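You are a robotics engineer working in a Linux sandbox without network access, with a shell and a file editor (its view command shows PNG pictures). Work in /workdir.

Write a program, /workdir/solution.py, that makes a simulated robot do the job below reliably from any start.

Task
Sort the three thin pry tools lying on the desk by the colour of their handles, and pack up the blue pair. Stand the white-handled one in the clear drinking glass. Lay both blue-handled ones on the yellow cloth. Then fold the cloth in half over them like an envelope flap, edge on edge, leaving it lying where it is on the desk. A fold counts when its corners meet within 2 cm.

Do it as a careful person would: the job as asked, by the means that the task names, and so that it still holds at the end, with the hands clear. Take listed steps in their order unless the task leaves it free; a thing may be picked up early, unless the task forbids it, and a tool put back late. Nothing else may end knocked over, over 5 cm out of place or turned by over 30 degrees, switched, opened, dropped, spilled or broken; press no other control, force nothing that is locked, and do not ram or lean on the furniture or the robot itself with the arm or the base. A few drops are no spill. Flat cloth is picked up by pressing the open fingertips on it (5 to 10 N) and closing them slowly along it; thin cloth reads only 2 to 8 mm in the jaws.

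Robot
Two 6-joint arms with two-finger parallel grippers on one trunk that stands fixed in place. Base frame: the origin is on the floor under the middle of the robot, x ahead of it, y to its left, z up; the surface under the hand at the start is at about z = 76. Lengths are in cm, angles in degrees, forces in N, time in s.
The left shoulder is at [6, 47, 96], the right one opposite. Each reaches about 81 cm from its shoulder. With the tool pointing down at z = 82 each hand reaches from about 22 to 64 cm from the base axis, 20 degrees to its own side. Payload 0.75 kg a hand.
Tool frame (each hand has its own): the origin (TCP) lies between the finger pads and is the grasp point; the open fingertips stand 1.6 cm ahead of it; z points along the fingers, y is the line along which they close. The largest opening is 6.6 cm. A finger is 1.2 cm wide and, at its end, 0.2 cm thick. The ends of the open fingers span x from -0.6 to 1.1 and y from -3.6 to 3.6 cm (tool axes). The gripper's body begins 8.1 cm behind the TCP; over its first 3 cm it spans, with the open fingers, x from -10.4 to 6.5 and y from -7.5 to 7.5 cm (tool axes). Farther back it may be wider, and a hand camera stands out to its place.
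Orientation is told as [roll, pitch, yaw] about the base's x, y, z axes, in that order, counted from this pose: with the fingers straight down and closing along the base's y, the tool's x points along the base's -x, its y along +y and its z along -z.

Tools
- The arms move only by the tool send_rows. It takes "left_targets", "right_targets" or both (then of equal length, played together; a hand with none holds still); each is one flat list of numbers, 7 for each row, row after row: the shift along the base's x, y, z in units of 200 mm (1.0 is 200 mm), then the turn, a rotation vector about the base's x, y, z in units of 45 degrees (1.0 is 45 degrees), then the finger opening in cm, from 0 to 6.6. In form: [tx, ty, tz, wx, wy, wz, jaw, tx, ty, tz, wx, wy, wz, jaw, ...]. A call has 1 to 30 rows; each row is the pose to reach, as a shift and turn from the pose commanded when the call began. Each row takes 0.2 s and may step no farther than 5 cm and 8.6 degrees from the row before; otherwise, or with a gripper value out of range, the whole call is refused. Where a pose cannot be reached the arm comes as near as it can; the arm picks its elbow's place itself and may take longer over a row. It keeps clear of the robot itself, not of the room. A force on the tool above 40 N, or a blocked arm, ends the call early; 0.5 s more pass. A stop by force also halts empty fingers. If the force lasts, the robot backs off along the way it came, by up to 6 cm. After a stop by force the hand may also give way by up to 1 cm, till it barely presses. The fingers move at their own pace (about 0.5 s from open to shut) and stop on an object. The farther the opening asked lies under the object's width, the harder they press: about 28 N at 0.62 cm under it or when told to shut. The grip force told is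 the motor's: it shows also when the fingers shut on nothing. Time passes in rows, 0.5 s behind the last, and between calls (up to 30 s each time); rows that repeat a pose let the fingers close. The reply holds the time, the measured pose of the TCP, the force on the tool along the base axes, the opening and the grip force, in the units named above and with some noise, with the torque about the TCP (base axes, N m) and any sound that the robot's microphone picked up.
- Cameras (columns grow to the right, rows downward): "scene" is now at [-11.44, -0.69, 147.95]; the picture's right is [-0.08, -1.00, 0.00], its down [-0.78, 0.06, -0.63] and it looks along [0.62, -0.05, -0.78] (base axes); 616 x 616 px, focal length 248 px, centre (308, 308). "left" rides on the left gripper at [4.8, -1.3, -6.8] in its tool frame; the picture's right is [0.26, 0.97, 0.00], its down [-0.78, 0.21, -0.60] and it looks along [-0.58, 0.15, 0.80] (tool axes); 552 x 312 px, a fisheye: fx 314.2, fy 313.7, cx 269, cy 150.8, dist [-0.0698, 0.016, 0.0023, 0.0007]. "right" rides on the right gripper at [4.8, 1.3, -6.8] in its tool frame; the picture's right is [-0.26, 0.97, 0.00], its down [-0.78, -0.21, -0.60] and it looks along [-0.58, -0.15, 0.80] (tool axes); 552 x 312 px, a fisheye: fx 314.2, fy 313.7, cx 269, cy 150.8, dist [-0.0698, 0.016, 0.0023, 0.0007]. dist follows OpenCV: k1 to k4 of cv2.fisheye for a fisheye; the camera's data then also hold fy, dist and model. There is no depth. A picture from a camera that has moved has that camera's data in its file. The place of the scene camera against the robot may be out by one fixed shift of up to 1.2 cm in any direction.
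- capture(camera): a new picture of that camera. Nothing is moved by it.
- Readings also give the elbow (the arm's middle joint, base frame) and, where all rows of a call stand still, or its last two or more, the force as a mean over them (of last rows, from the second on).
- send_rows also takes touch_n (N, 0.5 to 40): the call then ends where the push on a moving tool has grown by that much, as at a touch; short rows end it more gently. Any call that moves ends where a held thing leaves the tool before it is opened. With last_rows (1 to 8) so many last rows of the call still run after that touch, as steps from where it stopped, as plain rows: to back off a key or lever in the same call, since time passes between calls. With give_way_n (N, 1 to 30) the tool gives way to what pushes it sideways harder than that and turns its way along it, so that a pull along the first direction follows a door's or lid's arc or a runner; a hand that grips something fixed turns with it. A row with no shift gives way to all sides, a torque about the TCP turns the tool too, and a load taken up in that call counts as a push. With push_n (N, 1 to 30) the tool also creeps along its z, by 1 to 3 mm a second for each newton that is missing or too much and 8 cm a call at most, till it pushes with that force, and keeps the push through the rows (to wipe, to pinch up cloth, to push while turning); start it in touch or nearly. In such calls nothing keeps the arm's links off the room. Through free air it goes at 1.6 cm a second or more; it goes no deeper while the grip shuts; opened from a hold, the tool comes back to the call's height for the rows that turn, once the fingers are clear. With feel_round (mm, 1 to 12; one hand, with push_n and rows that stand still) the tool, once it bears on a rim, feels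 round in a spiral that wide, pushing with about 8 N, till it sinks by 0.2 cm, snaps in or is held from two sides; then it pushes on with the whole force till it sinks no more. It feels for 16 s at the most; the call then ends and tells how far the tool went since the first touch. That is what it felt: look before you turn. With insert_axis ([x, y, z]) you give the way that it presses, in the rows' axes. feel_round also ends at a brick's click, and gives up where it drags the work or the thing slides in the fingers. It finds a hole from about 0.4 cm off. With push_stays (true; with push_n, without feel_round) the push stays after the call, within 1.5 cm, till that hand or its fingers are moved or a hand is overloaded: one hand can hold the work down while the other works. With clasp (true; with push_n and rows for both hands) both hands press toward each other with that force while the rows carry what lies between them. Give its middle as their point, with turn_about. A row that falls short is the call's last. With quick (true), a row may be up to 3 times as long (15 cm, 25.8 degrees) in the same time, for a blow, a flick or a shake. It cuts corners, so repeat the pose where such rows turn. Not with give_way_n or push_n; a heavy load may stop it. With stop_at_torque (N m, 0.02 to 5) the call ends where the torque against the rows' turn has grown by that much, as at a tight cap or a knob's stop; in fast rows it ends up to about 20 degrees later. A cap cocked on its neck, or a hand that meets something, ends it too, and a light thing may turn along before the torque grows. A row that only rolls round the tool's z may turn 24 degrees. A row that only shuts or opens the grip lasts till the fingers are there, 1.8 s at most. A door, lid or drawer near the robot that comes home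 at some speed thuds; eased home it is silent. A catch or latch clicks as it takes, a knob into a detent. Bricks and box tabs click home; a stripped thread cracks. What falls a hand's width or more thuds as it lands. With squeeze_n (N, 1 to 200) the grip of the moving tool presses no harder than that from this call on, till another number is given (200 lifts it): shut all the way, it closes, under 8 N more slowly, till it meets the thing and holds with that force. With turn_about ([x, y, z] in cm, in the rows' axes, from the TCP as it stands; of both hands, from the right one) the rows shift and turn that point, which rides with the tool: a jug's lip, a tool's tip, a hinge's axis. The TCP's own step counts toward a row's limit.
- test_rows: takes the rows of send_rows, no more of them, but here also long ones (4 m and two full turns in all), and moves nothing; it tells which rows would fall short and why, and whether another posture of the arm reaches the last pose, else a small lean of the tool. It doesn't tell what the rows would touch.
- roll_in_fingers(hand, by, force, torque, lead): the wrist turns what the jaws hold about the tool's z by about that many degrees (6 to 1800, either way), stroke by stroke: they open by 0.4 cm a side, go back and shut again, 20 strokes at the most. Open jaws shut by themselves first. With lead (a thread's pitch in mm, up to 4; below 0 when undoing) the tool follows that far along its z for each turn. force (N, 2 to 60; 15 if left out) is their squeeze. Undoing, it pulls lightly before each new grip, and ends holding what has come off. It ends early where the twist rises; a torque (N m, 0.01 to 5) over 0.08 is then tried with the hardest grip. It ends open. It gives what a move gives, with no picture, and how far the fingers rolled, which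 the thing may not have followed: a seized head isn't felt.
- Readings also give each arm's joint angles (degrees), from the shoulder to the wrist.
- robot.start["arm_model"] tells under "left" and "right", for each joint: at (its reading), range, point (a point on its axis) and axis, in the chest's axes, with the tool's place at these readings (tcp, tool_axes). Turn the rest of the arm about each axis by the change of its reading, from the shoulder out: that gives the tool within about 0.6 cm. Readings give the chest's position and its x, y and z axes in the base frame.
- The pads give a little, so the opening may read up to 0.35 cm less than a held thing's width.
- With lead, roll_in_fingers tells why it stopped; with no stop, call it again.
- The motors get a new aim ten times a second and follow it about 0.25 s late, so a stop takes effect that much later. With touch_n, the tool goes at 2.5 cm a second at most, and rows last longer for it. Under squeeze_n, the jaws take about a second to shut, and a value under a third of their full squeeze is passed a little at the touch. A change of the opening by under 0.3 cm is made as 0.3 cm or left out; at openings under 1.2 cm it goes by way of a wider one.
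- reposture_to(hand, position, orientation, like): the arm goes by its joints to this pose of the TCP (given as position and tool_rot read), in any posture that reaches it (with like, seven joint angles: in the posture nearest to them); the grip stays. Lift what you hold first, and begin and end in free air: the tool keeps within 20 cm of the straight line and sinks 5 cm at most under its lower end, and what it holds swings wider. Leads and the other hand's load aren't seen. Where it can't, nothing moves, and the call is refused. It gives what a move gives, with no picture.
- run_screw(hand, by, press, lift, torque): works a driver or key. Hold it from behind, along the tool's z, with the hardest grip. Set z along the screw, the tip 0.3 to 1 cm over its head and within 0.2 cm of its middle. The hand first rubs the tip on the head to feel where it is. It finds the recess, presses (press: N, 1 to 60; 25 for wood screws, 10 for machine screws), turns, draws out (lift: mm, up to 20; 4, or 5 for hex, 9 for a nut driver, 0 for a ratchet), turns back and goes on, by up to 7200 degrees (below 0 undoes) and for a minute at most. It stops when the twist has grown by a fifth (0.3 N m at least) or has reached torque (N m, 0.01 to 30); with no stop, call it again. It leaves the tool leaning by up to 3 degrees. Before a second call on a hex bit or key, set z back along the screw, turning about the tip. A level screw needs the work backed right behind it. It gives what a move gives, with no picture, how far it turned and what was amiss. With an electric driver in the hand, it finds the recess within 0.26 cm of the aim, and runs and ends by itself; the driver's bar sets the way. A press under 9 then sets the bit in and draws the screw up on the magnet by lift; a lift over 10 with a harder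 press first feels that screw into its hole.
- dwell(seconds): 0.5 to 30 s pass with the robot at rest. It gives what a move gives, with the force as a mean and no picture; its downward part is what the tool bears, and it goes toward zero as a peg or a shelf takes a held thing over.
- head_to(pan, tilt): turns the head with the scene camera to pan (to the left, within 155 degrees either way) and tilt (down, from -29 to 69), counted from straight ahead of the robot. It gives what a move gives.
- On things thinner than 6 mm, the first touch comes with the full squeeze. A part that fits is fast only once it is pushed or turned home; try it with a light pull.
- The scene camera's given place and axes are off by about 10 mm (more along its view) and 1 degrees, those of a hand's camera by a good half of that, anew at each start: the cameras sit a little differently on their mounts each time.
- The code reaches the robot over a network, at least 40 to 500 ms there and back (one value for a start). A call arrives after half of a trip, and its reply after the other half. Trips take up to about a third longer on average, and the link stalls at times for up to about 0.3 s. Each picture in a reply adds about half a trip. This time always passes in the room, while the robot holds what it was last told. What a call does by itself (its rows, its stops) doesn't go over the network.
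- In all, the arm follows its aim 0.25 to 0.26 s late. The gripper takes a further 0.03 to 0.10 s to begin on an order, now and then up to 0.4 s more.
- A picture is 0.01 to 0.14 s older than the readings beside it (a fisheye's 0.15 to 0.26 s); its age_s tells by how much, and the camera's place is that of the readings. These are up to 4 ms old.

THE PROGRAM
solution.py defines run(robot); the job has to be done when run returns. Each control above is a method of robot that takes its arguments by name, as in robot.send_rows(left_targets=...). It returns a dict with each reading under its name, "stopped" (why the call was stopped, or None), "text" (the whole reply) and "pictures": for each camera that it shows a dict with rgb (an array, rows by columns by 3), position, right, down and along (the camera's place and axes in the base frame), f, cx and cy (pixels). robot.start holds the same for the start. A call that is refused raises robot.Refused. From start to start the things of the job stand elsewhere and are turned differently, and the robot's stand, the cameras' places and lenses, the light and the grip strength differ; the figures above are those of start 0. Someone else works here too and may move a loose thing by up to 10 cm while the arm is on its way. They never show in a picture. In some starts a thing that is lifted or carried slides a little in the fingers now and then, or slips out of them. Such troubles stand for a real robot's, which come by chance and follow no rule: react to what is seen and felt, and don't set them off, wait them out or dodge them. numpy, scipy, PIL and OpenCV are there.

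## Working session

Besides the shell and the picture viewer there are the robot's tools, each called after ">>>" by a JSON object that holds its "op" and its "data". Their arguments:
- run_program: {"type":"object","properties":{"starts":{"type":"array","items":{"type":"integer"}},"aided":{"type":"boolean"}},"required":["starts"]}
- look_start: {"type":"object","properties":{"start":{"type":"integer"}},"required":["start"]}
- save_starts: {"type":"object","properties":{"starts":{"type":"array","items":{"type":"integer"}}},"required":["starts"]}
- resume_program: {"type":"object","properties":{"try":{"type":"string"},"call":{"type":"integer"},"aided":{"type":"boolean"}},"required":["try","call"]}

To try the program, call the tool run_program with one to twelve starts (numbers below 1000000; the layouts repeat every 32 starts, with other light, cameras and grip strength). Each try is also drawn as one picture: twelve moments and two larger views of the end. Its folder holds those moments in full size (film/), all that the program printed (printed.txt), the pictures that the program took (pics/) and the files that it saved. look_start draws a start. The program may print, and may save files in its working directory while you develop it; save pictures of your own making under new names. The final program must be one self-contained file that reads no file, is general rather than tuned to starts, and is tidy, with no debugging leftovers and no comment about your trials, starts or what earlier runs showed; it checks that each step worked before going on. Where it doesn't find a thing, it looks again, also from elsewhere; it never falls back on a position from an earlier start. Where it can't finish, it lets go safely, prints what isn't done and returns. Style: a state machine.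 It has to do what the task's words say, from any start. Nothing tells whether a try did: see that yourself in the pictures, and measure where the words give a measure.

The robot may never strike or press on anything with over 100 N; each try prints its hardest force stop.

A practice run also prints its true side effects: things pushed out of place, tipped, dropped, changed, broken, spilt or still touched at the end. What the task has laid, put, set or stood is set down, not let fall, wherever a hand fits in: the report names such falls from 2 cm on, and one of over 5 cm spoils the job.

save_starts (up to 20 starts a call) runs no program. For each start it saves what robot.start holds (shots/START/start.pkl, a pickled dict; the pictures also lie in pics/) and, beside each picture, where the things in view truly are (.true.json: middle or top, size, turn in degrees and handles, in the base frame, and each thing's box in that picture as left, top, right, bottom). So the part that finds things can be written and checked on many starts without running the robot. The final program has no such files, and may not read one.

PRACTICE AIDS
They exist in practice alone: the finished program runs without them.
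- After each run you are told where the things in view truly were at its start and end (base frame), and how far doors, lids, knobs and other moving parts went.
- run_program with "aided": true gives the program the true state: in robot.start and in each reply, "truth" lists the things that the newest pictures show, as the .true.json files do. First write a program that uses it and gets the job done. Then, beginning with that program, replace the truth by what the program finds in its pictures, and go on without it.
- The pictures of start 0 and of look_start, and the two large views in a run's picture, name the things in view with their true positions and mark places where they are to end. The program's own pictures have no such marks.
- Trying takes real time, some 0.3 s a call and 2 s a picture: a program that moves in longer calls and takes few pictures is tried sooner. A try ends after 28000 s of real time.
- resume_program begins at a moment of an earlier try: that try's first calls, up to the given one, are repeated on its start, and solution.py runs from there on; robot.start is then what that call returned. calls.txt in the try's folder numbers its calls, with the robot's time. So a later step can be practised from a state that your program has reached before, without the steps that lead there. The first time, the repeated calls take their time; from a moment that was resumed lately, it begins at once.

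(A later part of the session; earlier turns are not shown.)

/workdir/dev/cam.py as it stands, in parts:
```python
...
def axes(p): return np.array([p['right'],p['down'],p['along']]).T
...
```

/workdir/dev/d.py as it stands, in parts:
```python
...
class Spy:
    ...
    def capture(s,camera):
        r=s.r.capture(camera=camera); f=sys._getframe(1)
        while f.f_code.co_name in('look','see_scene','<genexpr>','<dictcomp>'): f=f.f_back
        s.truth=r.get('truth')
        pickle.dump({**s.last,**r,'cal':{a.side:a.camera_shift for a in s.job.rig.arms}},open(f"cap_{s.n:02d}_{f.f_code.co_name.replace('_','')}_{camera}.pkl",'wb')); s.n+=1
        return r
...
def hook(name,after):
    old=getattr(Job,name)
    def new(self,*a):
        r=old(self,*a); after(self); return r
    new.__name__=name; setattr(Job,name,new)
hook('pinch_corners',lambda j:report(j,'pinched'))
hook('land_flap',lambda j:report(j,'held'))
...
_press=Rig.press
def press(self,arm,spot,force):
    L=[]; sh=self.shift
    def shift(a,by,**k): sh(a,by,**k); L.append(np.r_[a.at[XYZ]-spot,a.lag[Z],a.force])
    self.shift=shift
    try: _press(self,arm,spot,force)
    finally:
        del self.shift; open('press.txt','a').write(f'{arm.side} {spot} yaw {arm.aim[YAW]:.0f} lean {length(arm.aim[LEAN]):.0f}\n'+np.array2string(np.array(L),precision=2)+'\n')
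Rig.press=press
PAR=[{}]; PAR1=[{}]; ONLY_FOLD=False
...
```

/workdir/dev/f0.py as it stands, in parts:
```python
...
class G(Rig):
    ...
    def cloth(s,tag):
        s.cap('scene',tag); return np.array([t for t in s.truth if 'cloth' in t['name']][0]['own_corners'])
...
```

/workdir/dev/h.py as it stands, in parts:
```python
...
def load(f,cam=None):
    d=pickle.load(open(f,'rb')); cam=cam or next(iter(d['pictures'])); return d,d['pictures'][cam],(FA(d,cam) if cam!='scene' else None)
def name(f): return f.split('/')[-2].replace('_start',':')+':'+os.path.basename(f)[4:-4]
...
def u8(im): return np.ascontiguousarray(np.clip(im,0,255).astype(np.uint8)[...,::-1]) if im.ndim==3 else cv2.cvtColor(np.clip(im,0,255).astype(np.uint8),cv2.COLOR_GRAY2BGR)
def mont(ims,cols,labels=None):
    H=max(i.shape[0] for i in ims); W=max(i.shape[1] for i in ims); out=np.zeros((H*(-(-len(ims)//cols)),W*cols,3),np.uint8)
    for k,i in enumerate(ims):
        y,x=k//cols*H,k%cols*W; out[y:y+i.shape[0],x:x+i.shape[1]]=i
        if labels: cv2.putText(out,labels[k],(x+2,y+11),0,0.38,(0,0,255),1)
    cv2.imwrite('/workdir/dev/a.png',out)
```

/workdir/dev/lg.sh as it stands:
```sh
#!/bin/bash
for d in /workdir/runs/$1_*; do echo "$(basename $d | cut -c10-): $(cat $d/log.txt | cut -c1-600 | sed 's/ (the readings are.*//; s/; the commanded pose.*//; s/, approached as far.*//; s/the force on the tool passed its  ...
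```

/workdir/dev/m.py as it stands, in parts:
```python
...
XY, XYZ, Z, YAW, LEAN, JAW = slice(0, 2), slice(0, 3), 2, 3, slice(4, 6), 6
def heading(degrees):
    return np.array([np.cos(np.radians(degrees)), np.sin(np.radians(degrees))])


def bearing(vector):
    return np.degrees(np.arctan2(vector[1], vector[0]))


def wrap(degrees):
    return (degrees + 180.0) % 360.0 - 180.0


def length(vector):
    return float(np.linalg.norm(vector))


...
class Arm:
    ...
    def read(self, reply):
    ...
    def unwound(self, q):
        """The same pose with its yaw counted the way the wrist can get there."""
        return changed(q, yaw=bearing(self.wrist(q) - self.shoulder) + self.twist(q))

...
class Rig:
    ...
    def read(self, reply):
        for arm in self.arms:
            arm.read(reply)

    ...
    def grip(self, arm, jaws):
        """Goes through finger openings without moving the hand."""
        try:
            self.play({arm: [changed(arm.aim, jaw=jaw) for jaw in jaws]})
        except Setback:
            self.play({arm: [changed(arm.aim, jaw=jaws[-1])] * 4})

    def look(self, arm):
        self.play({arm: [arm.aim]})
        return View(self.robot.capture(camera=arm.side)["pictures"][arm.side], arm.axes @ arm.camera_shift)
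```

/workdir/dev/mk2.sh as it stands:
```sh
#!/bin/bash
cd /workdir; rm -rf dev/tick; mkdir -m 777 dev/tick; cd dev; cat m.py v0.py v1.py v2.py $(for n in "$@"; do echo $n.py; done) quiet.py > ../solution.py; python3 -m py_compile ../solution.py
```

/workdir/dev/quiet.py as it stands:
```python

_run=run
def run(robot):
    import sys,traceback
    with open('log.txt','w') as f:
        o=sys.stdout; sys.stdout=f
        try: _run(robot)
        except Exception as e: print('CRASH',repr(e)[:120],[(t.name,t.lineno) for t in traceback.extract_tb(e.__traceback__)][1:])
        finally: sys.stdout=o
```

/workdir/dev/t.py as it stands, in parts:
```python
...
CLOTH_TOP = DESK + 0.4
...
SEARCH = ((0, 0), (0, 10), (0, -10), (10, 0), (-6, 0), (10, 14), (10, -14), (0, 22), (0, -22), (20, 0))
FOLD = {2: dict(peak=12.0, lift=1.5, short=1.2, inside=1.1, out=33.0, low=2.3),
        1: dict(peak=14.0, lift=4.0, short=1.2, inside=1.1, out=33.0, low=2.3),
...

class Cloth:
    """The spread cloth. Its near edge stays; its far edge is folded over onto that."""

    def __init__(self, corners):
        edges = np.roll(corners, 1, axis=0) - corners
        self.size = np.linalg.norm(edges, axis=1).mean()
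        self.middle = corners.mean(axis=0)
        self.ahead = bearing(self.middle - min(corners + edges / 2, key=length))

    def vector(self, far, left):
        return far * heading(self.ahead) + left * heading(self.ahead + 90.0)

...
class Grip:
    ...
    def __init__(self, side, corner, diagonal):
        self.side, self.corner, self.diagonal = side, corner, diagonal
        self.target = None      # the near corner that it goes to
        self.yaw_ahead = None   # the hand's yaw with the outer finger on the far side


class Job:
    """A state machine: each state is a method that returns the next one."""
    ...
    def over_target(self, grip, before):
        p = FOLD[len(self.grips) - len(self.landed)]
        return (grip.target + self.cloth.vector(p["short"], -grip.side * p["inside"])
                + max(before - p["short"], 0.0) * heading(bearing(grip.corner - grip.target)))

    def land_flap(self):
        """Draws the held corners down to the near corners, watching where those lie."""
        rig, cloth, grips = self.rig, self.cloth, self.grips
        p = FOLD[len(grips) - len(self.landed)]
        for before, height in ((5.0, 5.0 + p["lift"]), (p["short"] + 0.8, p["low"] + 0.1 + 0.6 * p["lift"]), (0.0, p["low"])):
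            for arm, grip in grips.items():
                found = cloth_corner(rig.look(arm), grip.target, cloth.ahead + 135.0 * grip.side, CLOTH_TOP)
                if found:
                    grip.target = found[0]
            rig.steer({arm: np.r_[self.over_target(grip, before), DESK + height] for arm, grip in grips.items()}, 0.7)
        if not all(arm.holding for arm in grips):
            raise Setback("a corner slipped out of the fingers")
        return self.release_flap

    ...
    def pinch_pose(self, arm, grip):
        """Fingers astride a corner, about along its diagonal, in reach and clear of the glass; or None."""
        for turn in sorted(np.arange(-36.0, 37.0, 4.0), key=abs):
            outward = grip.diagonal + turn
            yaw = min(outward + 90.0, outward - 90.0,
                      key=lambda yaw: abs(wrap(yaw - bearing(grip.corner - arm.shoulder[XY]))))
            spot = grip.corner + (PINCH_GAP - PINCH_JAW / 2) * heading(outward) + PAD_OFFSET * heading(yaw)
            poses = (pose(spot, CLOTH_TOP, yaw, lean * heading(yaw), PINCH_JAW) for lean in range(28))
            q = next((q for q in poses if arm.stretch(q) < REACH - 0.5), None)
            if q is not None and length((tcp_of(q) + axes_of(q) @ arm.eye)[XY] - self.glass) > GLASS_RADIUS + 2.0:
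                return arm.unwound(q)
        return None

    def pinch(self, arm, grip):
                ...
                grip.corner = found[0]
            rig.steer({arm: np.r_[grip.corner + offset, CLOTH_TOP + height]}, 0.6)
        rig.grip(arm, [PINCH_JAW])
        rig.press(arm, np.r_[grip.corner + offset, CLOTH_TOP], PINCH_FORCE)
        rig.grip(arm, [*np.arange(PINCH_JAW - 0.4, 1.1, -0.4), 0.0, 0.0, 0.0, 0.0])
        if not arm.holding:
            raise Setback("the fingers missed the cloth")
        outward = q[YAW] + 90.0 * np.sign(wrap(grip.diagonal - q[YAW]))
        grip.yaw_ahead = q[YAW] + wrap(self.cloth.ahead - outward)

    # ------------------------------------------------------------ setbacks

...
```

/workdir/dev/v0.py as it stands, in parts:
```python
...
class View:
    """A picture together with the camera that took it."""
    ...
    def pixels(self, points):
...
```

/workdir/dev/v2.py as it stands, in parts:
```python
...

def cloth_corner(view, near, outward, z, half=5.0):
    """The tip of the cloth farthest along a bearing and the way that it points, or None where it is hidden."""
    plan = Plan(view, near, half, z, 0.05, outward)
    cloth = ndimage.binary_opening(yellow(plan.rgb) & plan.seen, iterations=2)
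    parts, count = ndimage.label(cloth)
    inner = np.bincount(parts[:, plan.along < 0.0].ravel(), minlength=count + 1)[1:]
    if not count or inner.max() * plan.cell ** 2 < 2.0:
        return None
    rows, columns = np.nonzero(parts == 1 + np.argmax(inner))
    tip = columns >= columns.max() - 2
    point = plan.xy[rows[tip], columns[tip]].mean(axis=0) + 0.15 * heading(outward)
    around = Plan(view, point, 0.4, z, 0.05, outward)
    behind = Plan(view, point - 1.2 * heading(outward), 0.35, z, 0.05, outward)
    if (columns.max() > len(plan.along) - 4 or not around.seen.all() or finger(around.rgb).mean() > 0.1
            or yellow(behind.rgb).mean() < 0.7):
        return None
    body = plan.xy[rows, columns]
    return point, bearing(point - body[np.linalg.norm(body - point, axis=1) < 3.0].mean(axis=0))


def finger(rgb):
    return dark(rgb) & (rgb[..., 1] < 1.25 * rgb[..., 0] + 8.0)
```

>>> {"op": "run_program", "data": {"starts": [21,53,85,11,18,43,50,75,82], "aided": true}}

```text
start 21: the program ran to its end; ended at 170 s after 124 calls; force stops 0; side effects: none; picture: runs/028_start21/film.png
truly, at the start (base frame, cm): pry tool middle [30.3, 24.0, 76.4], turned -90.0 degrees; beaker top [49.1, 15.3, 77.2], turned -165.0 degrees; pry tool middle [30.3, 19.0, 76.4], turned -90.0 degrees; microfibre cloth middle [40.3, -7.3, 76.3], its own corners [[23.8, 9.7, 76.3], [23.5, -22.7, 76.4], [55.8, -23.5, 76.5], [56.0, 8.7, 76.7]], 100% lying open; pry tool middle [30.3, 14.0, 76.4], turned -90.0 degrees; right desk area top [40.2, -7.2, 76.0], turned -90.0 degrees; coin button middle [67.9, 27.0, 87.5], slid to -0.0 (shut 0.0, open 0.3); rinsing glass middle [49.1, 15.3, 80.6], turned -165.0 degrees; task lamp switch middle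 [54.6, -26.2, 78.8], slid to 0.0 (shut 0.0, open 0.7); nippers handle middle [60.3, 46.7, 76.7], turned to -0.0 degrees (shut 0.0, open 14.0); joystick middle [66.9, 14.8, 89.3], turned to -0.0 degrees (shut 0.0, open -12.0); blue nippers middle [63.2, 45.8, 76.7], turned -129.0 degrees; circuit board middle [65.9, 39.8, 76.9], turned -38.0 degrees; screen link lead middle [78.6, 31.4, 98.8]; video plug middle [69.1, 42.5, 76.8], turned -38.0 degrees; board power plug middle [70.2, 40.9, 76.7], turned -38.0 degrees
truly, at the end (base frame, cm): pry tool middle [30.3, 24.0, 76.4], turned -90.0 degrees; beaker top [49.1, 15.3, 77.2], turned -165.0 degrees; pry tool middle [30.3, 19.0, 76.4], turned -90.0 degrees; microfibre cloth middle [31.6, -6.3, 76.6], its own corners [[22.5, 9.5, 76.3], [25.3, -22.8, 76.4], [24.3, -22.3, 77.4], [23.1, 9.6, 77.2]], 53% lying open; pry tool middle [30.3, 14.0, 76.4], turned -90.0 degrees; right desk area top [40.2, -7.2, 76.0], turned -90.0 degrees; rinsing glass middle [49.1, 15.3, 80.6], turned -165.0 degrees; task lamp switch middle [54.6, -26.2, 78.8], slid to 0.0 (shut 0.0, open 0.7); joystick middle [66.9, 14.8, 89.3], turned to -0.0 degrees (shut 0.0, open -12.0); nippers handle middle [60.3, 46.7, 76.7], turned to -0.0 degrees (shut 0.0, open 14.0); blue nippers middle [63.2, 45.8, 76.7], turned -129.0 degrees; circuit board middle [65.9, 39.8, 76.9], turned -38.0 degrees
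truly, parts that move: coin button slides from 0 (shut) to 3 (open) mm: -0 at the start, -0 to -0 on the way, -0 at the end; task lamp switch slides from 0 (shut) to 7 (open) mm: 0 at the start, 0 to 0 on the way, 0 at the end; nippers handle turns from 0 (shut) to 14 (open) degrees: -0 at the start, -0 to -0 on the way, -0 at the end; joystick turns from 0 (shut) to -12 (open) degrees: -0 at the start, -0 to -0 on the way, -0 at the end; select button slides from 0 (shut) to 3 (open) mm: -0 at the start, -0 to -0 on the way, -0 at the end; b button slides from 0 (shut) to 3 (open) mm: -0 at the start, -0 to -0 on the way, -0 at the end; a button slides from 0 (shut) to 3 (open) mm: -0 at the start, -0 to -0 on the way, -0 at the end; r button slides from 0 (shut) to 3 (open) mm: -0 at the start, -0 to -0 on the way, -0 at the end

start 53: the program ran to its end; ended at 146 s after 123 calls; force stops 0; side effects: none; picture: runs/028_start53/film.png
truly, at the start (base frame, cm): pry tool middle [30.3, 24.0, 76.4], turned -90.0 degrees; pry tool middle [30.3, 19.0, 76.4], turned -90.0 degrees; microfibre cloth middle [40.3, -7.3, 76.3], its own corners [[23.8, 9.7, 76.3], [23.5, -22.7, 76.4], [55.8, -23.5, 76.5], [56.0, 8.7, 76.7]], 100% lying open; pry tool middle [30.3, 14.0, 76.4], turned -90.0 degrees; right desk area top [40.2, -7.2, 76.0], turned -90.0 degrees; rinsing glass middle [49.1, 15.3, 80.6], turned -165.0 degrees; task lamp switch middle [54.6, -26.2, 78.8], slid to 0.0 (shut 0.0, open 0.7); start button middle [64.6, 7.4, 81.1], slid to -0.0 (shut 0.0, open 0.3); select button middle [67.5, 2.4, 81.1], slid to -0.0 (shut 0.0, open 0.3); joystick middle [66.9, 14.8, 89.3], turned to -0.0 degrees (shut 0.0, open -12.0); coin button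 middle [67.9, 27.0, 87.5], slid to -0.0 (shut 0.0, open 0.3); b button middle [72.7, 3.9, 85.8], slid to -0.0 (shut 0.0, open 0.3); arcade control panel middle [72.1, 8.9, 85.3], turned to -0.0 degrees (shut 0.0, open 75.0); a button middle [74.9, 0.8, 86.0], slid to -0.0 (shut 0.0, open 0.3); r button middle [76.2, -2.8, 85.6], slid to -0.0 (shut 0.0, open 0.3); y button middle [75.7, 5.8, 87.4], slid to -0.0 (shut 0.0, open 0.3)
truly, at the end (base frame, cm): pry tool middle [30.3, 24.0, 76.4], turned -90.0 degrees; beaker top [48.9, 15.5, 77.2], turned -167.0 degrees; pry tool middle [30.3, 19.0, 76.4], turned -90.0 degrees; microfibre cloth middle [32.0, -6.1, 76.6], its own corners [[22.7, 9.6, 76.3], [25.4, -22.7, 76.4], [24.2, -21.6, 77.1], [24.1, 10.3, 77.2]], 52% lying open; pry tool middle [30.3, 14.0, 76.4], turned -90.0 degrees; right desk area top [40.2, -7.2, 76.0], turned -90.0 degrees; rinsing glass middle [48.9, 15.5, 80.6], turned -167.0 degrees; task lamp switch middle [54.6, -26.2, 78.8], slid to 0.0 (shut 0.0, open 0.7); joystick middle [66.9, 14.8, 89.3], turned to -0.0 degrees (shut 0.0, open -12.0); nippers handle middle [60.3, 46.7, 76.7], turned to -0.0 degrees (shut 0.0, open 14.0); blue nippers middle [63.2, 45.8, 76.7], turned -129.0 degrees; circuit board middle [65.9, 39.8, 76.9], turned -38.0 degrees
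truly, parts that move: task lamp switch slides from 0 (shut) to 7 (open) mm: 0 at the start, 0 to 0 on the way, 0 at the end; start button slides from 0 (shut) to 3 (open) mm: -0 at the start, -0 to -0 on the way, -0 at the end; select button slides from 0 (shut) to 3 (open) mm: -0 at the start, -0 to -0 on the way, -0 at the end; joystick turns from 0 (shut) to -12 (open) degrees: -0 at the start, -0 to -0 on the way, -0 at the end; coin button slides from 0 (shut) to 3 (open) mm: -0 at the start, -0 to -0 on the way, -0 at the end; b button slides from 0 (shut) to 3 (open) mm: -0 at the start, -0 to -0 on the way, -0 at the end; arcade control panel turns from 0 (shut) to 75 (open) degrees: -0 at the start, -0 to -0 on the way, -0 at the end; a button slides from 0 (shut) to 3 (open) mm: -0 at the start, -0 to -0 on the way, -0 at the end

start 85: the program ran to its end; ended at 161 s after 114 calls; force stops 0; side effects: none; picture: runs/028_start85/film.png
truly, at the start (base frame, cm): pry tool middle [30.3, 24.0, 76.4], turned -90.0 degrees; beaker top [49.1, 15.3, 77.2], turned -165.0 degrees; pry tool middle [30.3, 19.0, 76.4], turned -90.0 degrees; microfibre cloth middle [40.3, -7.3, 76.3], its own corners [[23.8, 9.7, 76.3], [23.5, -22.7, 76.4], [55.8, -23.5, 76.5], [56.0, 8.7, 76.7]], 100% lying open; pry tool middle [30.3, 14.0, 76.4], turned -90.0 degrees; right desk area top [40.2, -7.2, 76.0], turned -90.0 degrees; rinsing glass middle [49.1, 15.3, 80.6], turned -165.0 degrees; task lamp switch middle [54.6, -26.2, 78.8], slid to 0.0 (shut 0.0, open 0.7); joystick middle [66.9, 14.8, 89.3], turned to -0.0 degrees (shut 0.0, open -12.0); coin button middle [67.9, 27.0, 87.5], slid to -0.0 (shut 0.0, open 0.3); start button middle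 [64.6, 7.4, 81.1], slid to -0.0 (shut 0.0, open 0.3); select button middle [67.5, 2.4, 81.1], slid to -0.0 (shut 0.0, open 0.3); b button middle [72.7, 3.9, 85.8], slid to -0.0 (shut 0.0, open 0.3); arcade control panel middle [72.1, 8.9, 85.3], turned to -0.0 degrees (shut 0.0, open 75.0); a button middle [74.9, 0.8, 86.0], slid to -0.0 (shut 0.0, open 0.3); r button middle [76.2, -2.8, 85.6], slid to -0.0 (shut 0.0, open 0.3)
truly, at the end (base frame, cm): pry tool middle [30.3, 24.0, 76.4], turned -90.0 degrees; beaker top [48.8, 15.4, 77.2], turned -168.0 degrees; pry tool middle [30.3, 19.0, 76.4], turned -90.0 degrees; microfibre cloth middle [30.9, -5.3, 76.6], its own corners [[21.7, 9.9, 76.3], [25.5, -22.2, 76.4], [23.2, -20.7, 76.4], [22.2, 11.1, 76.5]], 53% lying open; pry tool middle [30.3, 14.0, 76.4], turned -90.0 degrees; right desk area top [40.2, -7.2, 76.0], turned -90.0 degrees; rinsing glass middle [48.8, 15.4, 80.6], turned -168.0 degrees; task lamp switch middle [54.6, -26.2, 78.8], slid to 0.0 (shut 0.0, open 0.7); joystick middle [66.9, 14.8, 89.3], turned to -0.0 degrees (shut 0.0, open -12.0); blue nippers middle [63.2, 45.8, 76.7], turned -129.0 degrees; circuit board middle [65.9, 39.8, 76.9], turned -38.0 degrees
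truly, parts that move: task lamp switch slides from 0 (shut) to 7 (open) mm: 0 at the start, 0 to 0 on the way, 0 at the end; joystick turns from 0 (shut) to -12 (open) degrees: -0 at the start, -0 to -0 on the way, -0 at the end; coin button slides from 0 (shut) to 3 (open) mm: -0 at the start, -0 to -0 on the way, -0 at the end; start button slides from 0 (shut) to 3 (open) mm: -0 at the start, -0 to -0 on the way, -0 at the end; select button slides from 0 (shut) to 3 (open) mm: -0 at the start, -0 to -0 on the way, -0 at the end; b button slides from 0 (shut) to 3 (open) mm: -0 at the start, -0 to -0 on the way, -0 at the end; arcade control panel turns from 0 (shut) to 75 (open) degrees: -0 at the start, -0 to -0 on the way, -0 at the end; a button slides from 0 (shut) to 3 (open) mm: -0 at the start, -0 to -0 on the way, -0 at the end

start 11: the program ran to its end; ended at 207 s after 228 calls; force stops 0; side effects: none; picture: runs/028_start11/film.png
truly, at the start (base frame, cm): pry tool middle [59.6, -32.7, 76.4], turned -135.0 degrees; beaker top [64.8, -51.4, 77.2], turned 140.0 degrees; pry tool middle [56.0, -36.2, 76.4], turned -135.0 degrees; microfibre cloth middle [44.5, -61.9, 76.3], its own corners [[44.8, -38.3, 76.3], [21.8, -61.0, 76.4], [44.1, -84.4, 76.5], [67.0, -61.7, 76.7]], 100% lying open; pry tool middle [52.5, -39.8, 76.4], turned -135.0 degrees; right desk area top [44.5, -61.8, 76.0], turned -135.0 degrees; rinsing glass middle [64.8, -51.4, 80.6], turned 140.0 degrees
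truly, at the end (base frame, cm): pry tool middle [59.6, -32.7, 76.4], turned -135.0 degrees; beaker top [64.8, -51.4, 77.2], turned 140.0 degrees; pry tool middle [56.0, -36.2, 76.4], turned -135.0 degrees; microfibre cloth middle [36.9, -59.5, 76.6], its own corners [[47.8, -40.8, 76.3], [20.4, -57.3, 73.2], [18.9, -60.7, 78.0], [48.6, -71.0, 76.5]], 64% lying open; pry tool middle [52.5, -39.8, 76.4], turned -135.0 degrees; right desk area top [44.5, -61.8, 76.0], turned -135.0 degrees
truly, parts that move: task lamp switch slides from 0 (shut) to 7 (open) mm: 0 at the start, 0 to 0 on the way, 0 at the end; start button slides from 0 (shut) to 3 (open) mm: -0 at the start, -0 to -0 on the way, -0 at the end; b button slides from 0 (shut) to 3 (open) mm: -0 at the start, -0 to -0 on the way, -0 at the end; joystick turns from 0 (shut) to -12 (open) degrees: -0 at the start, -0 to -0 on the way, -0 at the end; arcade control panel turns from 0 (shut) to 75 (open) degrees: -0 at the start, -0 to -0 on the way, -0 at the end; y button slides from 0 (shut) to 3 (open) mm: -0 at the start, -0 to -0 on the way, -0 at the end; select button slides from 0 (shut) to 3 (open) mm: -0 at the start, -0 to -0 on the way, -0 at the end; a button slides from 0 (shut) to 3 (open) mm: -0 at the start, -0 to -0 on the way, -0 at the end

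start 18: the program ran to its end; ended at 182 s after 154 calls; force stops 0; side effects: none; picture: runs/028_start18/film.png
truly, at the start (base frame, cm): pry tool middle [59.6, -32.7, 76.4], turned -135.0 degrees; beaker top [64.9, -49.8, 77.2], turned 30.0 degrees; pry tool middle [56.0, -36.2, 76.4], turned -135.0 degrees; microfibre cloth middle [44.5, -61.9, 76.3], its own corners [[44.8, -38.2, 76.3], [21.8, -61.0, 76.4], [44.1, -84.4, 76.5], [67.0, -61.7, 76.7]], 100% lying open; pry tool middle [52.5, -39.8, 76.4], turned -135.0 degrees; right desk area top [44.6, -61.8, 76.0], turned -135.0 degrees; rinsing glass middle [64.9, -49.8, 80.6], turned 30.0 degrees
truly, at the end (base frame, cm): pry tool middle [59.6, -32.7, 76.4], turned -135.0 degrees; beaker top [64.9, -49.8, 77.2], turned 30.0 degrees; pry tool middle [56.0, -36.2, 76.4], turned -135.0 degrees; microfibre cloth middle [37.6, -55.7, 76.6], its own corners [[46.5, -40.3, 76.3], [20.7, -59.8, 76.2], [20.7, -57.5, 73.9], [46.9, -39.6, 77.0]], 54% lying open; pry tool middle [52.5, -39.8, 76.4], turned -135.0 degrees; right desk area top [44.6, -61.8, 76.0], turned -135.0 degrees; rinsing glass middle [64.9, -49.8, 80.6], turned 30.0 degrees
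truly, parts that move: task lamp switch slides from 0 (shut) to 7 (open) mm: 0 at the start, 0 to 0 on the way, 0 at the end; start button slides from 0 (shut) to 3 (open) mm: -0 at the start, -0 to -0 on the way, -0 at the end; select button slides from 0 (shut) to 3 (open) mm: -0 at the start, -0 to -0 on the way, -0 at the end; joystick turns from 0 (shut) to -12 (open) degrees: -0 at the start, -0 to -0 on the way, -0 at the end; b button slides from 0 (shut) to 3 (open) mm: -0 at the start, -0 to -0 on the way, -0 at the end; arcade control panel turns from 0 (shut) to 75 (open) degrees: -0 at the start, -0 to -0 on the way, -0 at the end; y button slides from 0 (shut) to 3 (open) mm: -0 at the start, -0 to -0 on the way, -0 at the end; x button slides from 0 (shut) to 3 (open) mm: -0 at the start, -0 to -0 on the way, -0 at the end

start 43: the program ran to its end; ended at 226 s after 203 calls; force stops 0; side effects: none; picture: runs/028_start43/film.png
truly, at the start (base frame, cm): pry tool middle [59.6, -32.7, 76.4], turned -135.0 degrees; beaker top [64.8, -51.4, 77.2], turned 140.0 degrees; pry tool middle [56.0, -36.2, 76.4], turned -135.0 degrees; microfibre cloth middle [44.5, -61.9, 76.3], its own corners [[44.8, -38.3, 76.3], [21.8, -61.0, 76.4], [44.1, -84.4, 76.5], [67.0, -61.7, 76.7]], 100% lying open; pry tool middle [52.5, -39.8, 76.4], turned -135.0 degrees; right desk area top [44.5, -61.8, 76.0], turned -135.0 degrees
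truly, at the end (base frame, cm): pry tool middle [59.6, -32.7, 76.4], turned -135.0 degrees; beaker top [64.8, -51.4, 77.2], turned 140.0 degrees; pry tool middle [56.0, -36.2, 76.4], turned -135.0 degrees; microfibre cloth middle [36.7, -59.4, 76.6], its own corners [[47.2, -40.6, 76.3], [20.1, -57.6, 73.2], [18.8, -61.1, 78.1], [48.8, -70.8, 76.5]], 64% lying open; pry tool middle [52.5, -39.8, 76.4], turned -135.0 degrees; right desk area top [44.5, -61.8, 76.0], turned -135.0 degrees
truly, parts that move: start button slides from 0 (shut) to 3 (open) mm: -0 at the start, -0 to -0 on the way, -0 at the end; select button slides from 0 (shut) to 3 (open) mm: -0 at the start, -0 to -0 on the way, -0 at the end; b button slides from 0 (shut) to 3 (open) mm: -0 at the start, -0 to -0 on the way, -0 at the end; joystick turns from 0 (shut) to -12 (open) degrees: -0 at the start, -0 to -0 on the way, -0 at the end; a button slides from 0 (shut) to 3 (open) mm: -0 at the start, -0 to -0 on the way, -0 at the end; arcade control panel turns from 0 (shut) to 75 (open) degrees: -0 at the start, -0 to -0 on the way, -0 at the end; r button slides from 0 (shut) to 3 (open) mm: -0 at the start, -0 to -0 on the way, -0 at the end; y button slides from 0 (shut) to 3 (open) mm: -0 at the start, -0 to -0 on the way, -0 at the end

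start 50: the program ran to its end; ended at 189 s after 151 calls; force stops 0; side effects: none; picture: runs/028_start50/film.png
truly, at the start (base frame, cm): pry tool middle [59.6, -32.7, 76.4], turned -135.0 degrees; beaker top [64.9, -49.8, 77.2], turned 30.0 degrees; pry tool middle [56.0, -36.2, 76.4], turned -135.0 degrees; microfibre cloth middle [44.5, -61.9, 76.3], its own corners [[44.8, -38.3, 76.3], [21.8, -61.0, 76.4], [44.1, -84.4, 76.5], [67.0, -61.7, 76.7]], 100% lying open; pry tool middle [52.5, -39.8, 76.4], turned -135.0 degrees; right desk area top [44.5, -61.8, 76.0], turned -135.0 degrees; rinsing glass middle [64.9, -49.8, 80.6], turned 30.0 degrees
truly, at the end (base frame, cm): pry tool middle [59.6, -32.7, 76.4], turned -135.0 degrees; beaker top [64.9, -49.8, 77.2], turned 30.0 degrees; pry tool middle [56.0, -36.2, 76.4], turned -135.0 degrees; microfibre cloth middle [38.2, -55.6, 76.6], its own corners [[45.2, -39.2, 76.3], [21.3, -61.0, 76.4], [21.2, -58.3, 75.4], [46.3, -39.0, 77.4]], 53% lying open; pry tool middle [52.5, -39.8, 76.4], turned -135.0 degrees; right desk area top [44.5, -61.8, 76.0], turned -135.0 degrees
truly, parts that move: start button slides from 0 (shut) to 3 (open) mm: -0 at the start, -0 to -0 on the way, -0 at the end; joystick turns from 0 (shut) to -12 (open) degrees: -0 at the start, -0 to -0 on the way, -0 at the end; r button slides from 0 (shut) to 3 (open) mm: -0 at the start, -0 to -0 on the way, -0 at the end; arcade control panel turns from 0 (shut) to 75 (open) degrees: -0 at the start, -0 to -0 on the way, -0 at the end; select button slides from 0 (shut) to 3 (open) mm: -0 at the start, -0 to -0 on the way, -0 at the end; b button slides from 0 (shut) to 3 (open) mm: -0 at the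 start, -0 to -0 on the way, -0 at the end; a button slides from 0 (shut) to 3 (open) mm: -0 at the start, -0 to -0 on the way, -0 at the end; y button slides from 0 (shut) to 3 (open) mm: -0 at the start, -0 to -0 on the way, -0 at the end

start 75: the program ran to its end; ended at 223 s after 168 calls; force stops 0; side effects: none; picture: runs/028_start75/film.png
truly, at the start (base frame, cm): pry tool middle [59.6, -32.7, 76.4], turned -135.0 degrees; beaker top [64.8, -51.4, 77.2], turned 140.0 degrees; pry tool middle [56.0, -36.2, 76.4], turned -135.0 degrees; microfibre cloth middle [44.5, -61.9, 76.3], its own corners [[44.8, -38.3, 76.3], [21.8, -61.0, 76.4], [44.1, -84.4, 76.5], [67.0, -61.7, 76.7]], 100% lying open; pry tool middle [52.5, -39.8, 76.4], turned -135.0 degrees; right desk area top [44.5, -61.8, 76.0], turned -135.0 degrees
truly, at the end (base frame, cm): pry tool middle [59.6, -32.7, 76.4], turned -135.0 degrees; beaker top [64.8, -51.4, 77.2], turned 140.0 degrees; pry tool middle [56.0, -36.2, 76.4], turned -135.0 degrees; microfibre cloth middle [38.1, -48.0, 76.1], its own corners [[50.8, -35.3, 76.3], [29.9, -52.2, 62.9], [25.8, -54.6, 76.4], [51.3, -37.9, 77.2]], 32% lying open; pry tool middle [53.0, -39.2, 76.3], turned -158.0 degrees; right desk area top [44.5, -61.8, 76.0], turned -135.0 degrees
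truly, parts that move: start button slides from 0 (shut) to 3 (open) mm: -0 at the start, -0 to -0 on the way, -0 at the end; joystick turns from 0 (shut) to -12 (open) degrees: -0 at the start, -0 to -0 on the way, -0 at the end; b button slides from 0 (shut) to 3 (open) mm: -0 at the start, -0 to -0 on the way, -0 at the end; arcade control panel turns from 0 (shut) to 75 (open) degrees: -0 at the start, -0 to -0 on the way, -0 at the end; a button slides from 0 (shut) to 3 (open) mm: -0 at the start, -0 to -0 on the way, -0 at the end; y button slides from 0 (shut) to 3 (open) mm: -0 at the start, -0 to -0 on the way, -0 at the end; x button slides from 0 (shut) to 3 (open) mm: -0 at the start, -0 to -0 on the way, -0 at the end; l button slides from 0 (shut) to 3 (open) mm: -0 at the start, -0 to -0 on the way, -0 at the end

start 82: the program ran to its end; ended at 222 s after 154 calls; force stops 0; side effects: none; picture: runs/028_start82/film.png
truly, at the start (base frame, cm): pry tool middle [59.6, -32.7, 76.4], turned -135.0 degrees; beaker top [64.9, -49.8, 77.2], turned 30.0 degrees; pry tool middle [56.0, -36.2, 76.4], turned -135.0 degrees; microfibre cloth middle [44.5, -61.9, 76.3], its own corners [[44.8, -38.3, 76.3], [21.8, -61.0, 76.4], [44.1, -84.4, 76.5], [67.0, -61.7, 76.7]], 100% lying open; pry tool middle [52.5, -39.8, 76.4], turned -135.0 degrees; right desk area top [44.5, -61.8, 76.0], turned -135.0 degrees; rinsing glass middle [64.9, -49.8, 80.6], turned 30.0 degrees
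truly, at the end (base frame, cm): pry tool middle [59.6, -32.7, 76.4], turned -135.0 degrees; beaker top [64.9, -49.8, 77.2], turned 30.0 degrees; pry tool middle [56.0, -36.2, 76.4], turned -135.0 degrees; microfibre cloth middle [38.7, -54.6, 76.6], its own corners [[44.2, -37.1, 76.3], [21.9, -60.6, 76.4], [21.9, -59.2, 76.9], [45.5, -37.8, 76.9]], 52% lying open; pry tool middle [52.5, -39.8, 76.4], turned -135.0 degrees; right desk area top [44.5, -61.8, 76.0], turned -135.0 degrees; rinsing glass middle [64.9, -49.8, 80.6], turned 30.0 degrees
truly, parts that move: task lamp switch slides from 0 (shut) to 7 (open) mm: 0 at the start, 0 to 0 on the way, 0 at the end; start button slides from 0 (shut) to 3 (open) mm: -0 at the start, -0 to -0 on the way, -0 at the end; joystick turns from 0 (shut) to -12 (open) degrees: -0 at the start, -0 to -0 on the way, -0 at the end; arcade control panel turns from 0 (shut) to 75 (open) degrees: -0 at the start, -0 to -0 on the way, -0 at the end; select button slides from 0 (shut) to 3 (open) mm: -0 at the start, -0 to -0 on the way, -0 at the end; b button slides from 0 (shut) to 3 (open) mm: -0 at the start, -0 to -0 on the way, -0 at the end; a button slides from 0 (shut) to 3 (open) mm: -0 at the start, -0 to -0 on the way, -0 at the end; r button slides from 0 (shut) to 3 (open) mm: -0 at the start, -0 to -0 on the way, -0 at the end
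```

```bash
cd /workdir; bash dev/lg.sh 028
```

```text
21: 0 out2=45 short2=1.0 inside2=1.3 z 77.7 77.1 g0.41/-21 g0.43/45 held [2.6 -0.9 3.2] [1.4 0.8 2.6] LAID [0.6 0.1 0.9] [-1. 0.5 1.] 1.1 1.5 drag [-2.2 -0.1] [0.5 0.] Done. 
75: 0 z 76.7 76.8 g0.64/-0 land_flap: a corner slipped out of the fingers z 77.6 77.3 g0.66/45 held [2.2 -1.5 0.8] [-1.2 -4.6 13.5] LAID [2.2 -1.5 0.9] [-1.2 -4.6 13.5] 2.8 14.3 drag [1.9 6.4] [-0.8 12.2] Done. 
18: 1 peak1=16 lift1=5.5 z 76.7 76.8 g0.51/0 held [23.1 -18.3 0.2] [0.8 1.1 2.4] LAID [23.1 -18.3 0.2] [-0.3 -1.1 3.2] 29.5 3.4 drag [2.1 0.4] [-3. 0.8] z 77.3 78.8 g0.51/32 held [1.1 -1.5 3.] [-1.8 1.6 -2.2] LAID [-0.2 0.8 0.7] [-1.6 1.6 -2.3] 1.1 3.3 drag [2.1 0.7] [-3.2 1.1] Done. 
53: 1 out2=33 z 77.7 76.6 g0.43/-26 g0.3/44 held [2.7 -0.3 3.3] [1.4 0.9 2.1] LAID [1.4 0.7 0.9] [-1.2 1.1 0.7] 1.8 1.8 drag [-1.8 -0.2] [0.5 -0.1] Done. 
43: 2 peak1=14 lift1=4 out1=15 short1=2.0 inside1=0.8 z 76.7 76.5 g0.57/-3 land_flap: right hand out of reach land_flap: right hand out of reach land_flap: right hand out of reach land_flap: right hand out of reach land_flap: right hand out of reach land_flap: right hand out of reach Not done: fold the cloth 
85: 2 out2=45 short2=1.0 inside2=1.3 z 77.6 76.8 g0.22/-26 g0.61/44 held [3.4 -0.9 3.2] [1.4 1. 2.4] LAID [0.5 1.2 0.2] [-2.3 1.5 0.] 1.3 2.7 drag [-2.6 0.2] [0.5 0.4] Done. 
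82: 3 z 76.7 76.8 g0.51/-0 held [24.2 -17. 0.2] [1.2 1.2 2.3] LAID [24.3 -16.9 0.2] [-0.3 0.6 1.9] 29.6 2.0 drag [1.6 0.5] [-2.5 0.6] z 77.2 79.0 g0.64/31 held [3. -1.5 2.8] [-0.9 0.9 0.5] LAID [1.4 0.4 0.6] [-1. 1. 0.5] 1.6 1.5 drag [-1.8 1.3] [-1.7 1.3] Done. 
11: 4 peak1=16 lift1=5.5 z 76.7 76.9 g0.25/0 land_flap: right hand out of reach land_flap: right hand out of reach land_flap: right hand out of reach land_flap: right hand out of reach land_flap: right hand out of reach land_flap: right hand out of reach Not done: fold the cloth 
50: 5 peak1=14 lift1=4 out1=15 short1=2.0 inside1=0.8 z 76.7 76.7 g0.5/-2 held [25.1 -16.3 0.2] [1.7 0.3 2.1] LAID [25.1 -16.3 0.2] [1.4 -2.8 2.6] 30.0 4.0 drag [1.6 -0.2] [-1.9 0.] z 77.4 78.6 g0.37/43 held [1.7 -1.6 3.] [-2. 1.8 -1.] LAID [0.6 0.9 1.1] [-2. 1.8 -1.] 1.6 2.9 drag [0.3 0.5] [-1.8 0.6] Done. 
```

```bash
cd /workdir; cat > dev/tr.py <<'E'
"trace of cloth corners over the captures from the first pinch on: tr.py dirs"
import pickle,glob,sys,numpy as np
for D in sys.argv[1:]:
    c0=None; out=[]
    for f in sorted(glob.glob(D+'/cap_*.pkl')):
        if not any(k in f for k in('landflap','report')): continue
        d=pickle.load(open(f,'rb')); c=[np.array(t['own_corners']) for t in d.get('truth',[]) if 'cloth' in t['name']]
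        if not c: continue
        c=c[0]
        if c0 is None: c0=c; a=np.radians(-45 if c[0,1]<-30 else 0); E=np.array([[np.cos(a),np.sin(a),0],[-np.sin(a),np.cos(a),0],[0,0,1]]); continue
        F=lambda v:','.join(f'{x:.1f}' for x in v)
        out.append(f"R {F(E@(c[2]-c0[1]))} lowR {F((E@(c[1]-c0[1]))[:2])} lowL {F((E@(c[0]-c0[0]))[:2])}")
        if len(out)==4: break
    print(D[5:],' | '.join(out))
E
python3 dev/tr.py runs/028_start{11,18,43,50,75,82} runs/027_start{11,18,43,50,21,53}
```

```text
028_start11 R 9.3,-0.6,14.2 lowR -3.4,1.0 lowL 2.7,0.4 | R 5.8,-0.8,10.9 lowR -3.4,1.0 lowL 2.7,0.4 | R 2.8,-1.3,6.0 lowR -3.4,1.0 lowL 2.8,0.4 | R -1.6,-0.4,2.2 lowR -4.5,1.8 lowL 3.4,0.7
028_start18 R 6.9,0.6,13.1 lowR -3.0,0.8 lowL 2.1,0.4 | R 1.6,2.1,10.7 lowR -3.0,0.8 lowL 2.1,0.4 | R -1.4,2.0,5.7 lowR -3.1,0.7 lowL 2.1,0.4 | R -2.2,1.9,2.4 lowR -3.0,0.8 lowL 2.1,0.4
028_start43 R 7.6,-1.3,11.3 lowR -3.0,1.1 lowL 2.3,0.5 | R 4.8,-1.7,8.8 lowR -3.1,1.0 lowL 2.3,0.5 | R -0.4,-1.4,4.5 lowR -4.1,1.3 lowL 2.8,0.3 | R -1.4,-0.8,3.6 lowR -4.0,1.5 lowL 3.0,0.3
028_start50 R 5.9,-0.8,11.7 lowR -1.9,0.1 lowL 1.6,-0.1 | R 2.4,0.8,9.0 lowR -1.9,0.1 lowL 1.6,-0.1 | R 0.4,0.6,4.8 lowR -1.9,0.1 lowL 1.6,-0.2 | R -0.2,0.4,2.2 lowR -1.9,0.1 lowL 1.6,-0.2
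028_start75 R 9.5,-0.6,11.9 lowR -2.5,3.8 lowL 5.1,0.7 | R 6.9,-0.8,9.4 lowR -2.5,4.0 lowL 5.2,0.6 | R 3.9,-1.1,5.3 lowR -2.2,4.7 lowL 5.7,0.6 | R 0.4,-0.1,0.9 lowR -1.8,7.4 lowL 8.5,0.3
028_start82 R 7.0,-0.1,11.8 lowR -2.3,0.6 lowL 1.6,0.4 | R 4.2,-0.2,9.0 lowR -2.3,0.6 lowL 1.6,0.4 | R -0.3,2.3,5.0 lowR -2.5,0.6 lowL 1.6,0.5 | R -1.3,1.8,2.4 lowR -2.5,0.6 lowL 1.6,0.5
027_start11 R 7.7,-2.2,8.8 lowR -1.1,0.3 lowL 0.7,0.1 | R 3.9,-2.5,6.4 lowR -2.3,0.1 lowL 1.1,-0.1 | R -0.3,-2.0,3.0 lowR -4.0,0.4 lowL 1.6,-0.1
027_start18 R 6.9,-0.2,9.1 lowR -0.1,-0.1 lowL 0.0,0.0 | R 4.8,0.7,6.6 lowR -0.1,-0.1 lowL 0.0,0.0 | R 1.7,0.6,3.3 lowR -0.3,-0.0 lowL 0.1,0.1 | R 0.6,0.4,2.2 lowR -1.1,0.1 lowL 0.2,0.2
027_start43 R 8.1,-2.8,9.6 lowR -1.1,0.2 lowL 0.7,0.1 | R 5.4,-3.0,7.1 lowR -1.3,0.1 lowL 0.8,0.1 | R -0.7,-2.5,4.0 lowR -4.1,0.7 lowL 1.8,0.0 | R 0.1,-3.2,2.9 lowR -4.1,0.7 lowL 1.8,0.0
027_start50 R 5.9,-2.2,9.3 lowR -1.0,-0.1 lowL 0.6,-0.2 | R 3.5,-0.7,6.4 lowR -1.0,-0.1 lowL 0.7,-0.1 | R -0.2,-0.8,3.3 lowR -2.6,0.2 lowL 1.1,0.1
027_start21 R 8.1,-0.4,9.3 lowR -0.5,0.2 lowL 0.4,0.2 | R 4.8,0.3,6.7 lowR -0.5,0.2 lowL 0.4,0.2 | R 1.7,0.1,3.3 lowR -0.9,0.2 lowL 0.5,0.2 | R 0.6,0.0,2.5 lowR -1.9,0.2 lowL 0.5,0.1
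027_start53 R 7.1,-1.9,9.9 lowR -0.8,0.1 lowL 0.6,0.1 | R 4.5,0.1,6.7 lowR -0.8,0.1 lowL 0.6,0.1 | R 1.5,0.1,3.4 lowR -0.9,0.1 lowL 0.7,0.1 | R 0.6,0.1,2.4 lowR -1.6,0.4 lowL 0.9,0.3
```

```bash
cd /workdir; cat > dev/t9.py <<'E'
exec(open('/workdir/dev/h.py').read())
ims=[];L=[]
for D in sys.argv[1:]:
  for f in sorted(glob.glob(D+'/cap_*landflap*.pkl'))[:3]:
    d,p,a=load(f); v=View(p,a.axes@d['cal'][a.side]); c=[np.array(t['own_corners']) for t in d['truth'] if 'cloth' in t['name']][0]
    ah=-45 if c[0,1]<-30 else 0; k=int(np.argmin([length(c[i,:2]-a.at[XY]) for i in (0,1)])); side=1-2*k
    E=np.array([heading(ah),heading(ah+90)])
    r=cloth_corner(v,c[k,:2]+np.array([.5,-.5]),ah+135*side,76.4)
    print(name(f)[2:9],None if r is None else E@(r[0]-c[k,:2]),'tip-truth',E@(a.at[XY]-c[3-k,:2]),round(a.at[Z]-c[3-k,2],1),d['cal'][a.side])
    im=u8(v.rgb); q=v.pixels(np.r_[c[k,:2],76.4]); cv2.circle(im,(int(q[0]),int(q[1])),5,(0,0,255),2); ims.append(cv2.resize(im,None,fx=.6,fy=.6)); L.append(name(f))
mont(ims,3,L)
E
python3 dev/t9.py runs/027_start{11,43} runs/028_start{11,43,75}
```

```text
7:11:12 [-0.69 -1.33] tip-truth [-0.58  1.71] -0.1 [ 0.17  0.09 -0.27]
7:11:13 [-0.53 -0.73] tip-truth [-0.58  1.74] -0.2 [ 0.17  0.09 -0.27]
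7:11:14 [-0.14 -0.69] tip-truth [-0.54  1.85] -0.2 [ 0.17  0.09 -0.27]
7:43:12 None tip-truth [-0.43  1.45] -1.0 [-1.43 -0.03 -0.01]
7:43:13 [-0.65 -0.81] tip-truth [-0.41  1.49] -1.0 [-1.43 -0.03 -0.01]
7:43:14 [ 3.73 -1.93] tip-truth [-0.32  1.58] -1.1 [-1.43 -0.03 -0.01]
8:11:12 None tip-truth [-0.9   1.18] -0.7 [ 0.2   0.1  -0.26]
8:11:13 None tip-truth [-0.83  1.19] -0.7 [ 0.2   0.1  -0.26]
8:11:14 [-0.55 -0.77] tip-truth [-0.8   1.39] -0.7 [ 0.2   0.1  -0.26]
8:43:12 None tip-truth [-0.51  1.57] -0.2 [-1.43 -0.02 -0.01]
8:43:13 [-0.5  -1.38] tip-truth [-0.47  1.68] -0.2 [-1.43 -0.02 -0.01]
8:43:14 [-0.19 -1.05] tip-truth [-0.41  1.73] -0.2 [-1.43 -0.02 -0.01]
8:75:12 None tip-truth [-0.74  1.12] -0.8 [-0.86  0.03 -0.03]
8:75:13 None tip-truth [-0.81  1.13] -0.8 [-0.86  0.03 -0.03]
8:75:14 None tip-truth [-0.73  1.36] -0.8 [-0.86  0.03 -0.03]
```

View /workdir/dev/a.png

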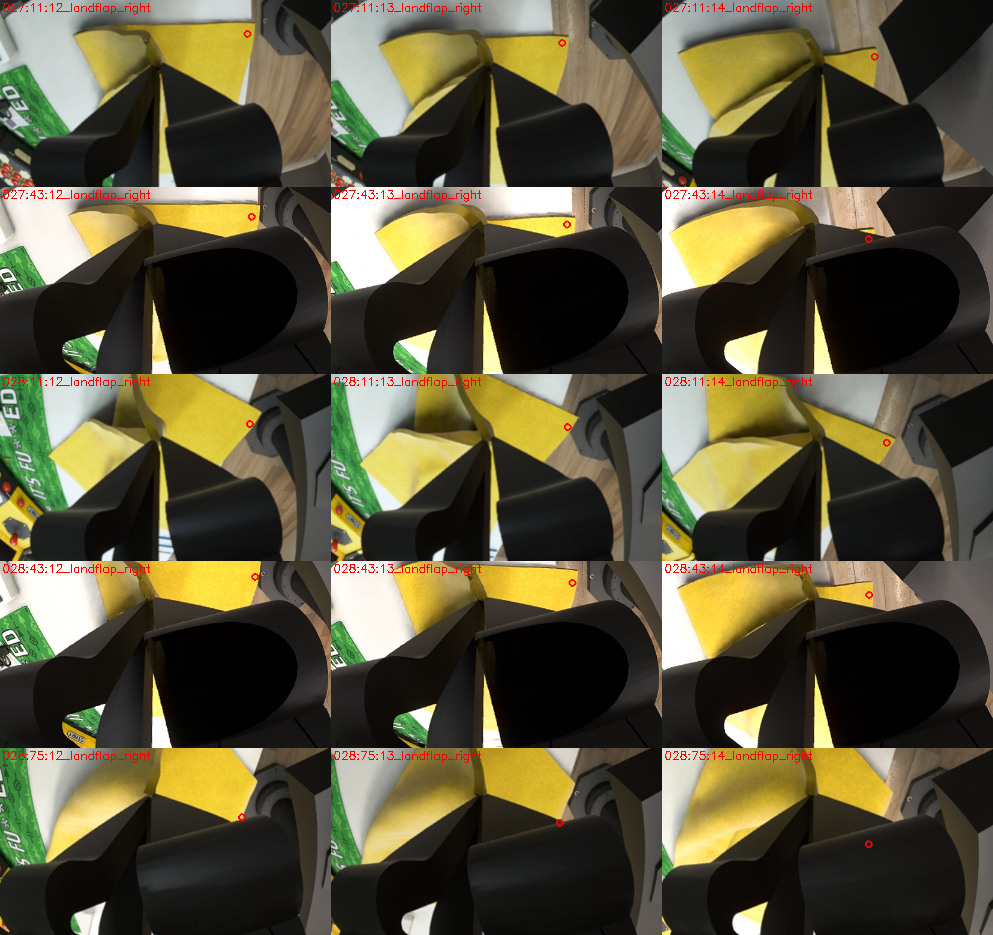

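```bash
cd /workdir; python3 - <<'E'
s=open('dev/t.py').read()
a=s.index('FOLD = {'); b=s.index('\n\nclass Cloth')
s=s[:a]+'''FOLD = {2: dict(peak=12.0, lift=1.5, short=1.3, inside=1.1, out=33.0, low=2.3, bow=0.0),
        1: dict(peak=11.0, lift=1.0, short=2.0, inside=1.6, out=33.0, low=2.3, bow=0.3),
        0: dict(peak=11.0, lift=1.5, short=1.0, inside=1.9, out=38.0, low=2.3, bow=0.0)}
'''+s[b:]
s=s.replace('''        return (grip.target + self.cloth.vector(p["short"], -grip.side * p["inside"])
                + max(before - p["short"], 0.0) * heading(bearing(grip.corner - grip.target)))''','''        short = p["short"] + 0.07 * abs(grip.askew)
        before = max(before - short, 0.0)
        return (grip.target + self.cloth.vector(short, -grip.side * (p["inside"] + p["bow"] * before))
                + before * heading(bearing(grip.corner - grip.target)))''')
s=s.replace('''        self.yaw_ahead = None   # the hand's yaw with the outer finger on the far side
''','''        self.yaw_ahead = None   # the hand's yaw with the outer finger on the far side
        self.askew = 0.0        # between the jaws and the corner's diagonal
''')
s=s.replace('''        grip.yaw_ahead = q[YAW] + wrap(self.cloth.ahead - outward)
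''','''        grip.yaw_ahead = q[YAW] + wrap(self.cloth.ahead - outward)
        grip.askew = wrap(outward - grip.diagonal)
''')
s=s.replace("GLASS_RADIUS + 2.0:\n                return arm.unwound(q)","GLASS_RADIUS + 2.3:\n                return arm.unwound(q)")
s=s.replace('''                found = cloth_corner(rig.look(arm), grip.target, cloth.ahead + 135.0 * grip.side, CLOTH_TOP)
                if found:
                    grip.target = found[0]
''','''                found = cloth_corner(rig.look(arm), grip.target, cloth.ahead + 135.0 * grip.side, CLOTH_TOP, 5.0, False)
                print('' if found else 'NOLOW',end='')
                if found and length(found[0] - grip.target) < (2.0 if arm in seen else 5.0):
                    grip.target = found[0]
                    seen.add(arm)
''')
s=s.replace('''        for before, height in ((5.0, 5.0''','''        seen = set()
        for before, height in ((5.0, 5.0''')
open('dev/t.py','w').write(s)
s=open('dev/v2.py').read()
s=s.replace("def cloth_corner(view, near, outward, z, half=5.0):","def cloth_corner(view, near, outward, z, half=5.0, by_finger=True):")
s=s.replace("or finger(around.rgb).mean() > 0.1","or by_finger and finger(around.rgb).mean() > 0.1")
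open('dev/v2.py','w').write(s)
s=open('dev/d.py').read()
s=s.replace("""    try: _press(self,arm,spot,force)
""","""    try:
        _press(self,arm,spot,force)
        if force>5: self.robot.capture(camera=arm.side)
""")
s=s.replace("hook('pinch_corners'","""_pinch=Job.pinch
def pinched(self,arm,grip): _pinch(self,arm,grip); self.robot.capture(camera=arm.side)
Job.pinch=pinched
hook('pinch_corners'""")
open('dev/d.py','w').write(s)
E
cat > dev/p.py <<'E'
ONLY_FOLD=True
PAR=[{}]
PAR1=[{},{},dict(peak1=9.5,lift1=0.3,bow1=0.5)]
E
bash dev/mk2.sh t d p
```

```text
(no output)
```

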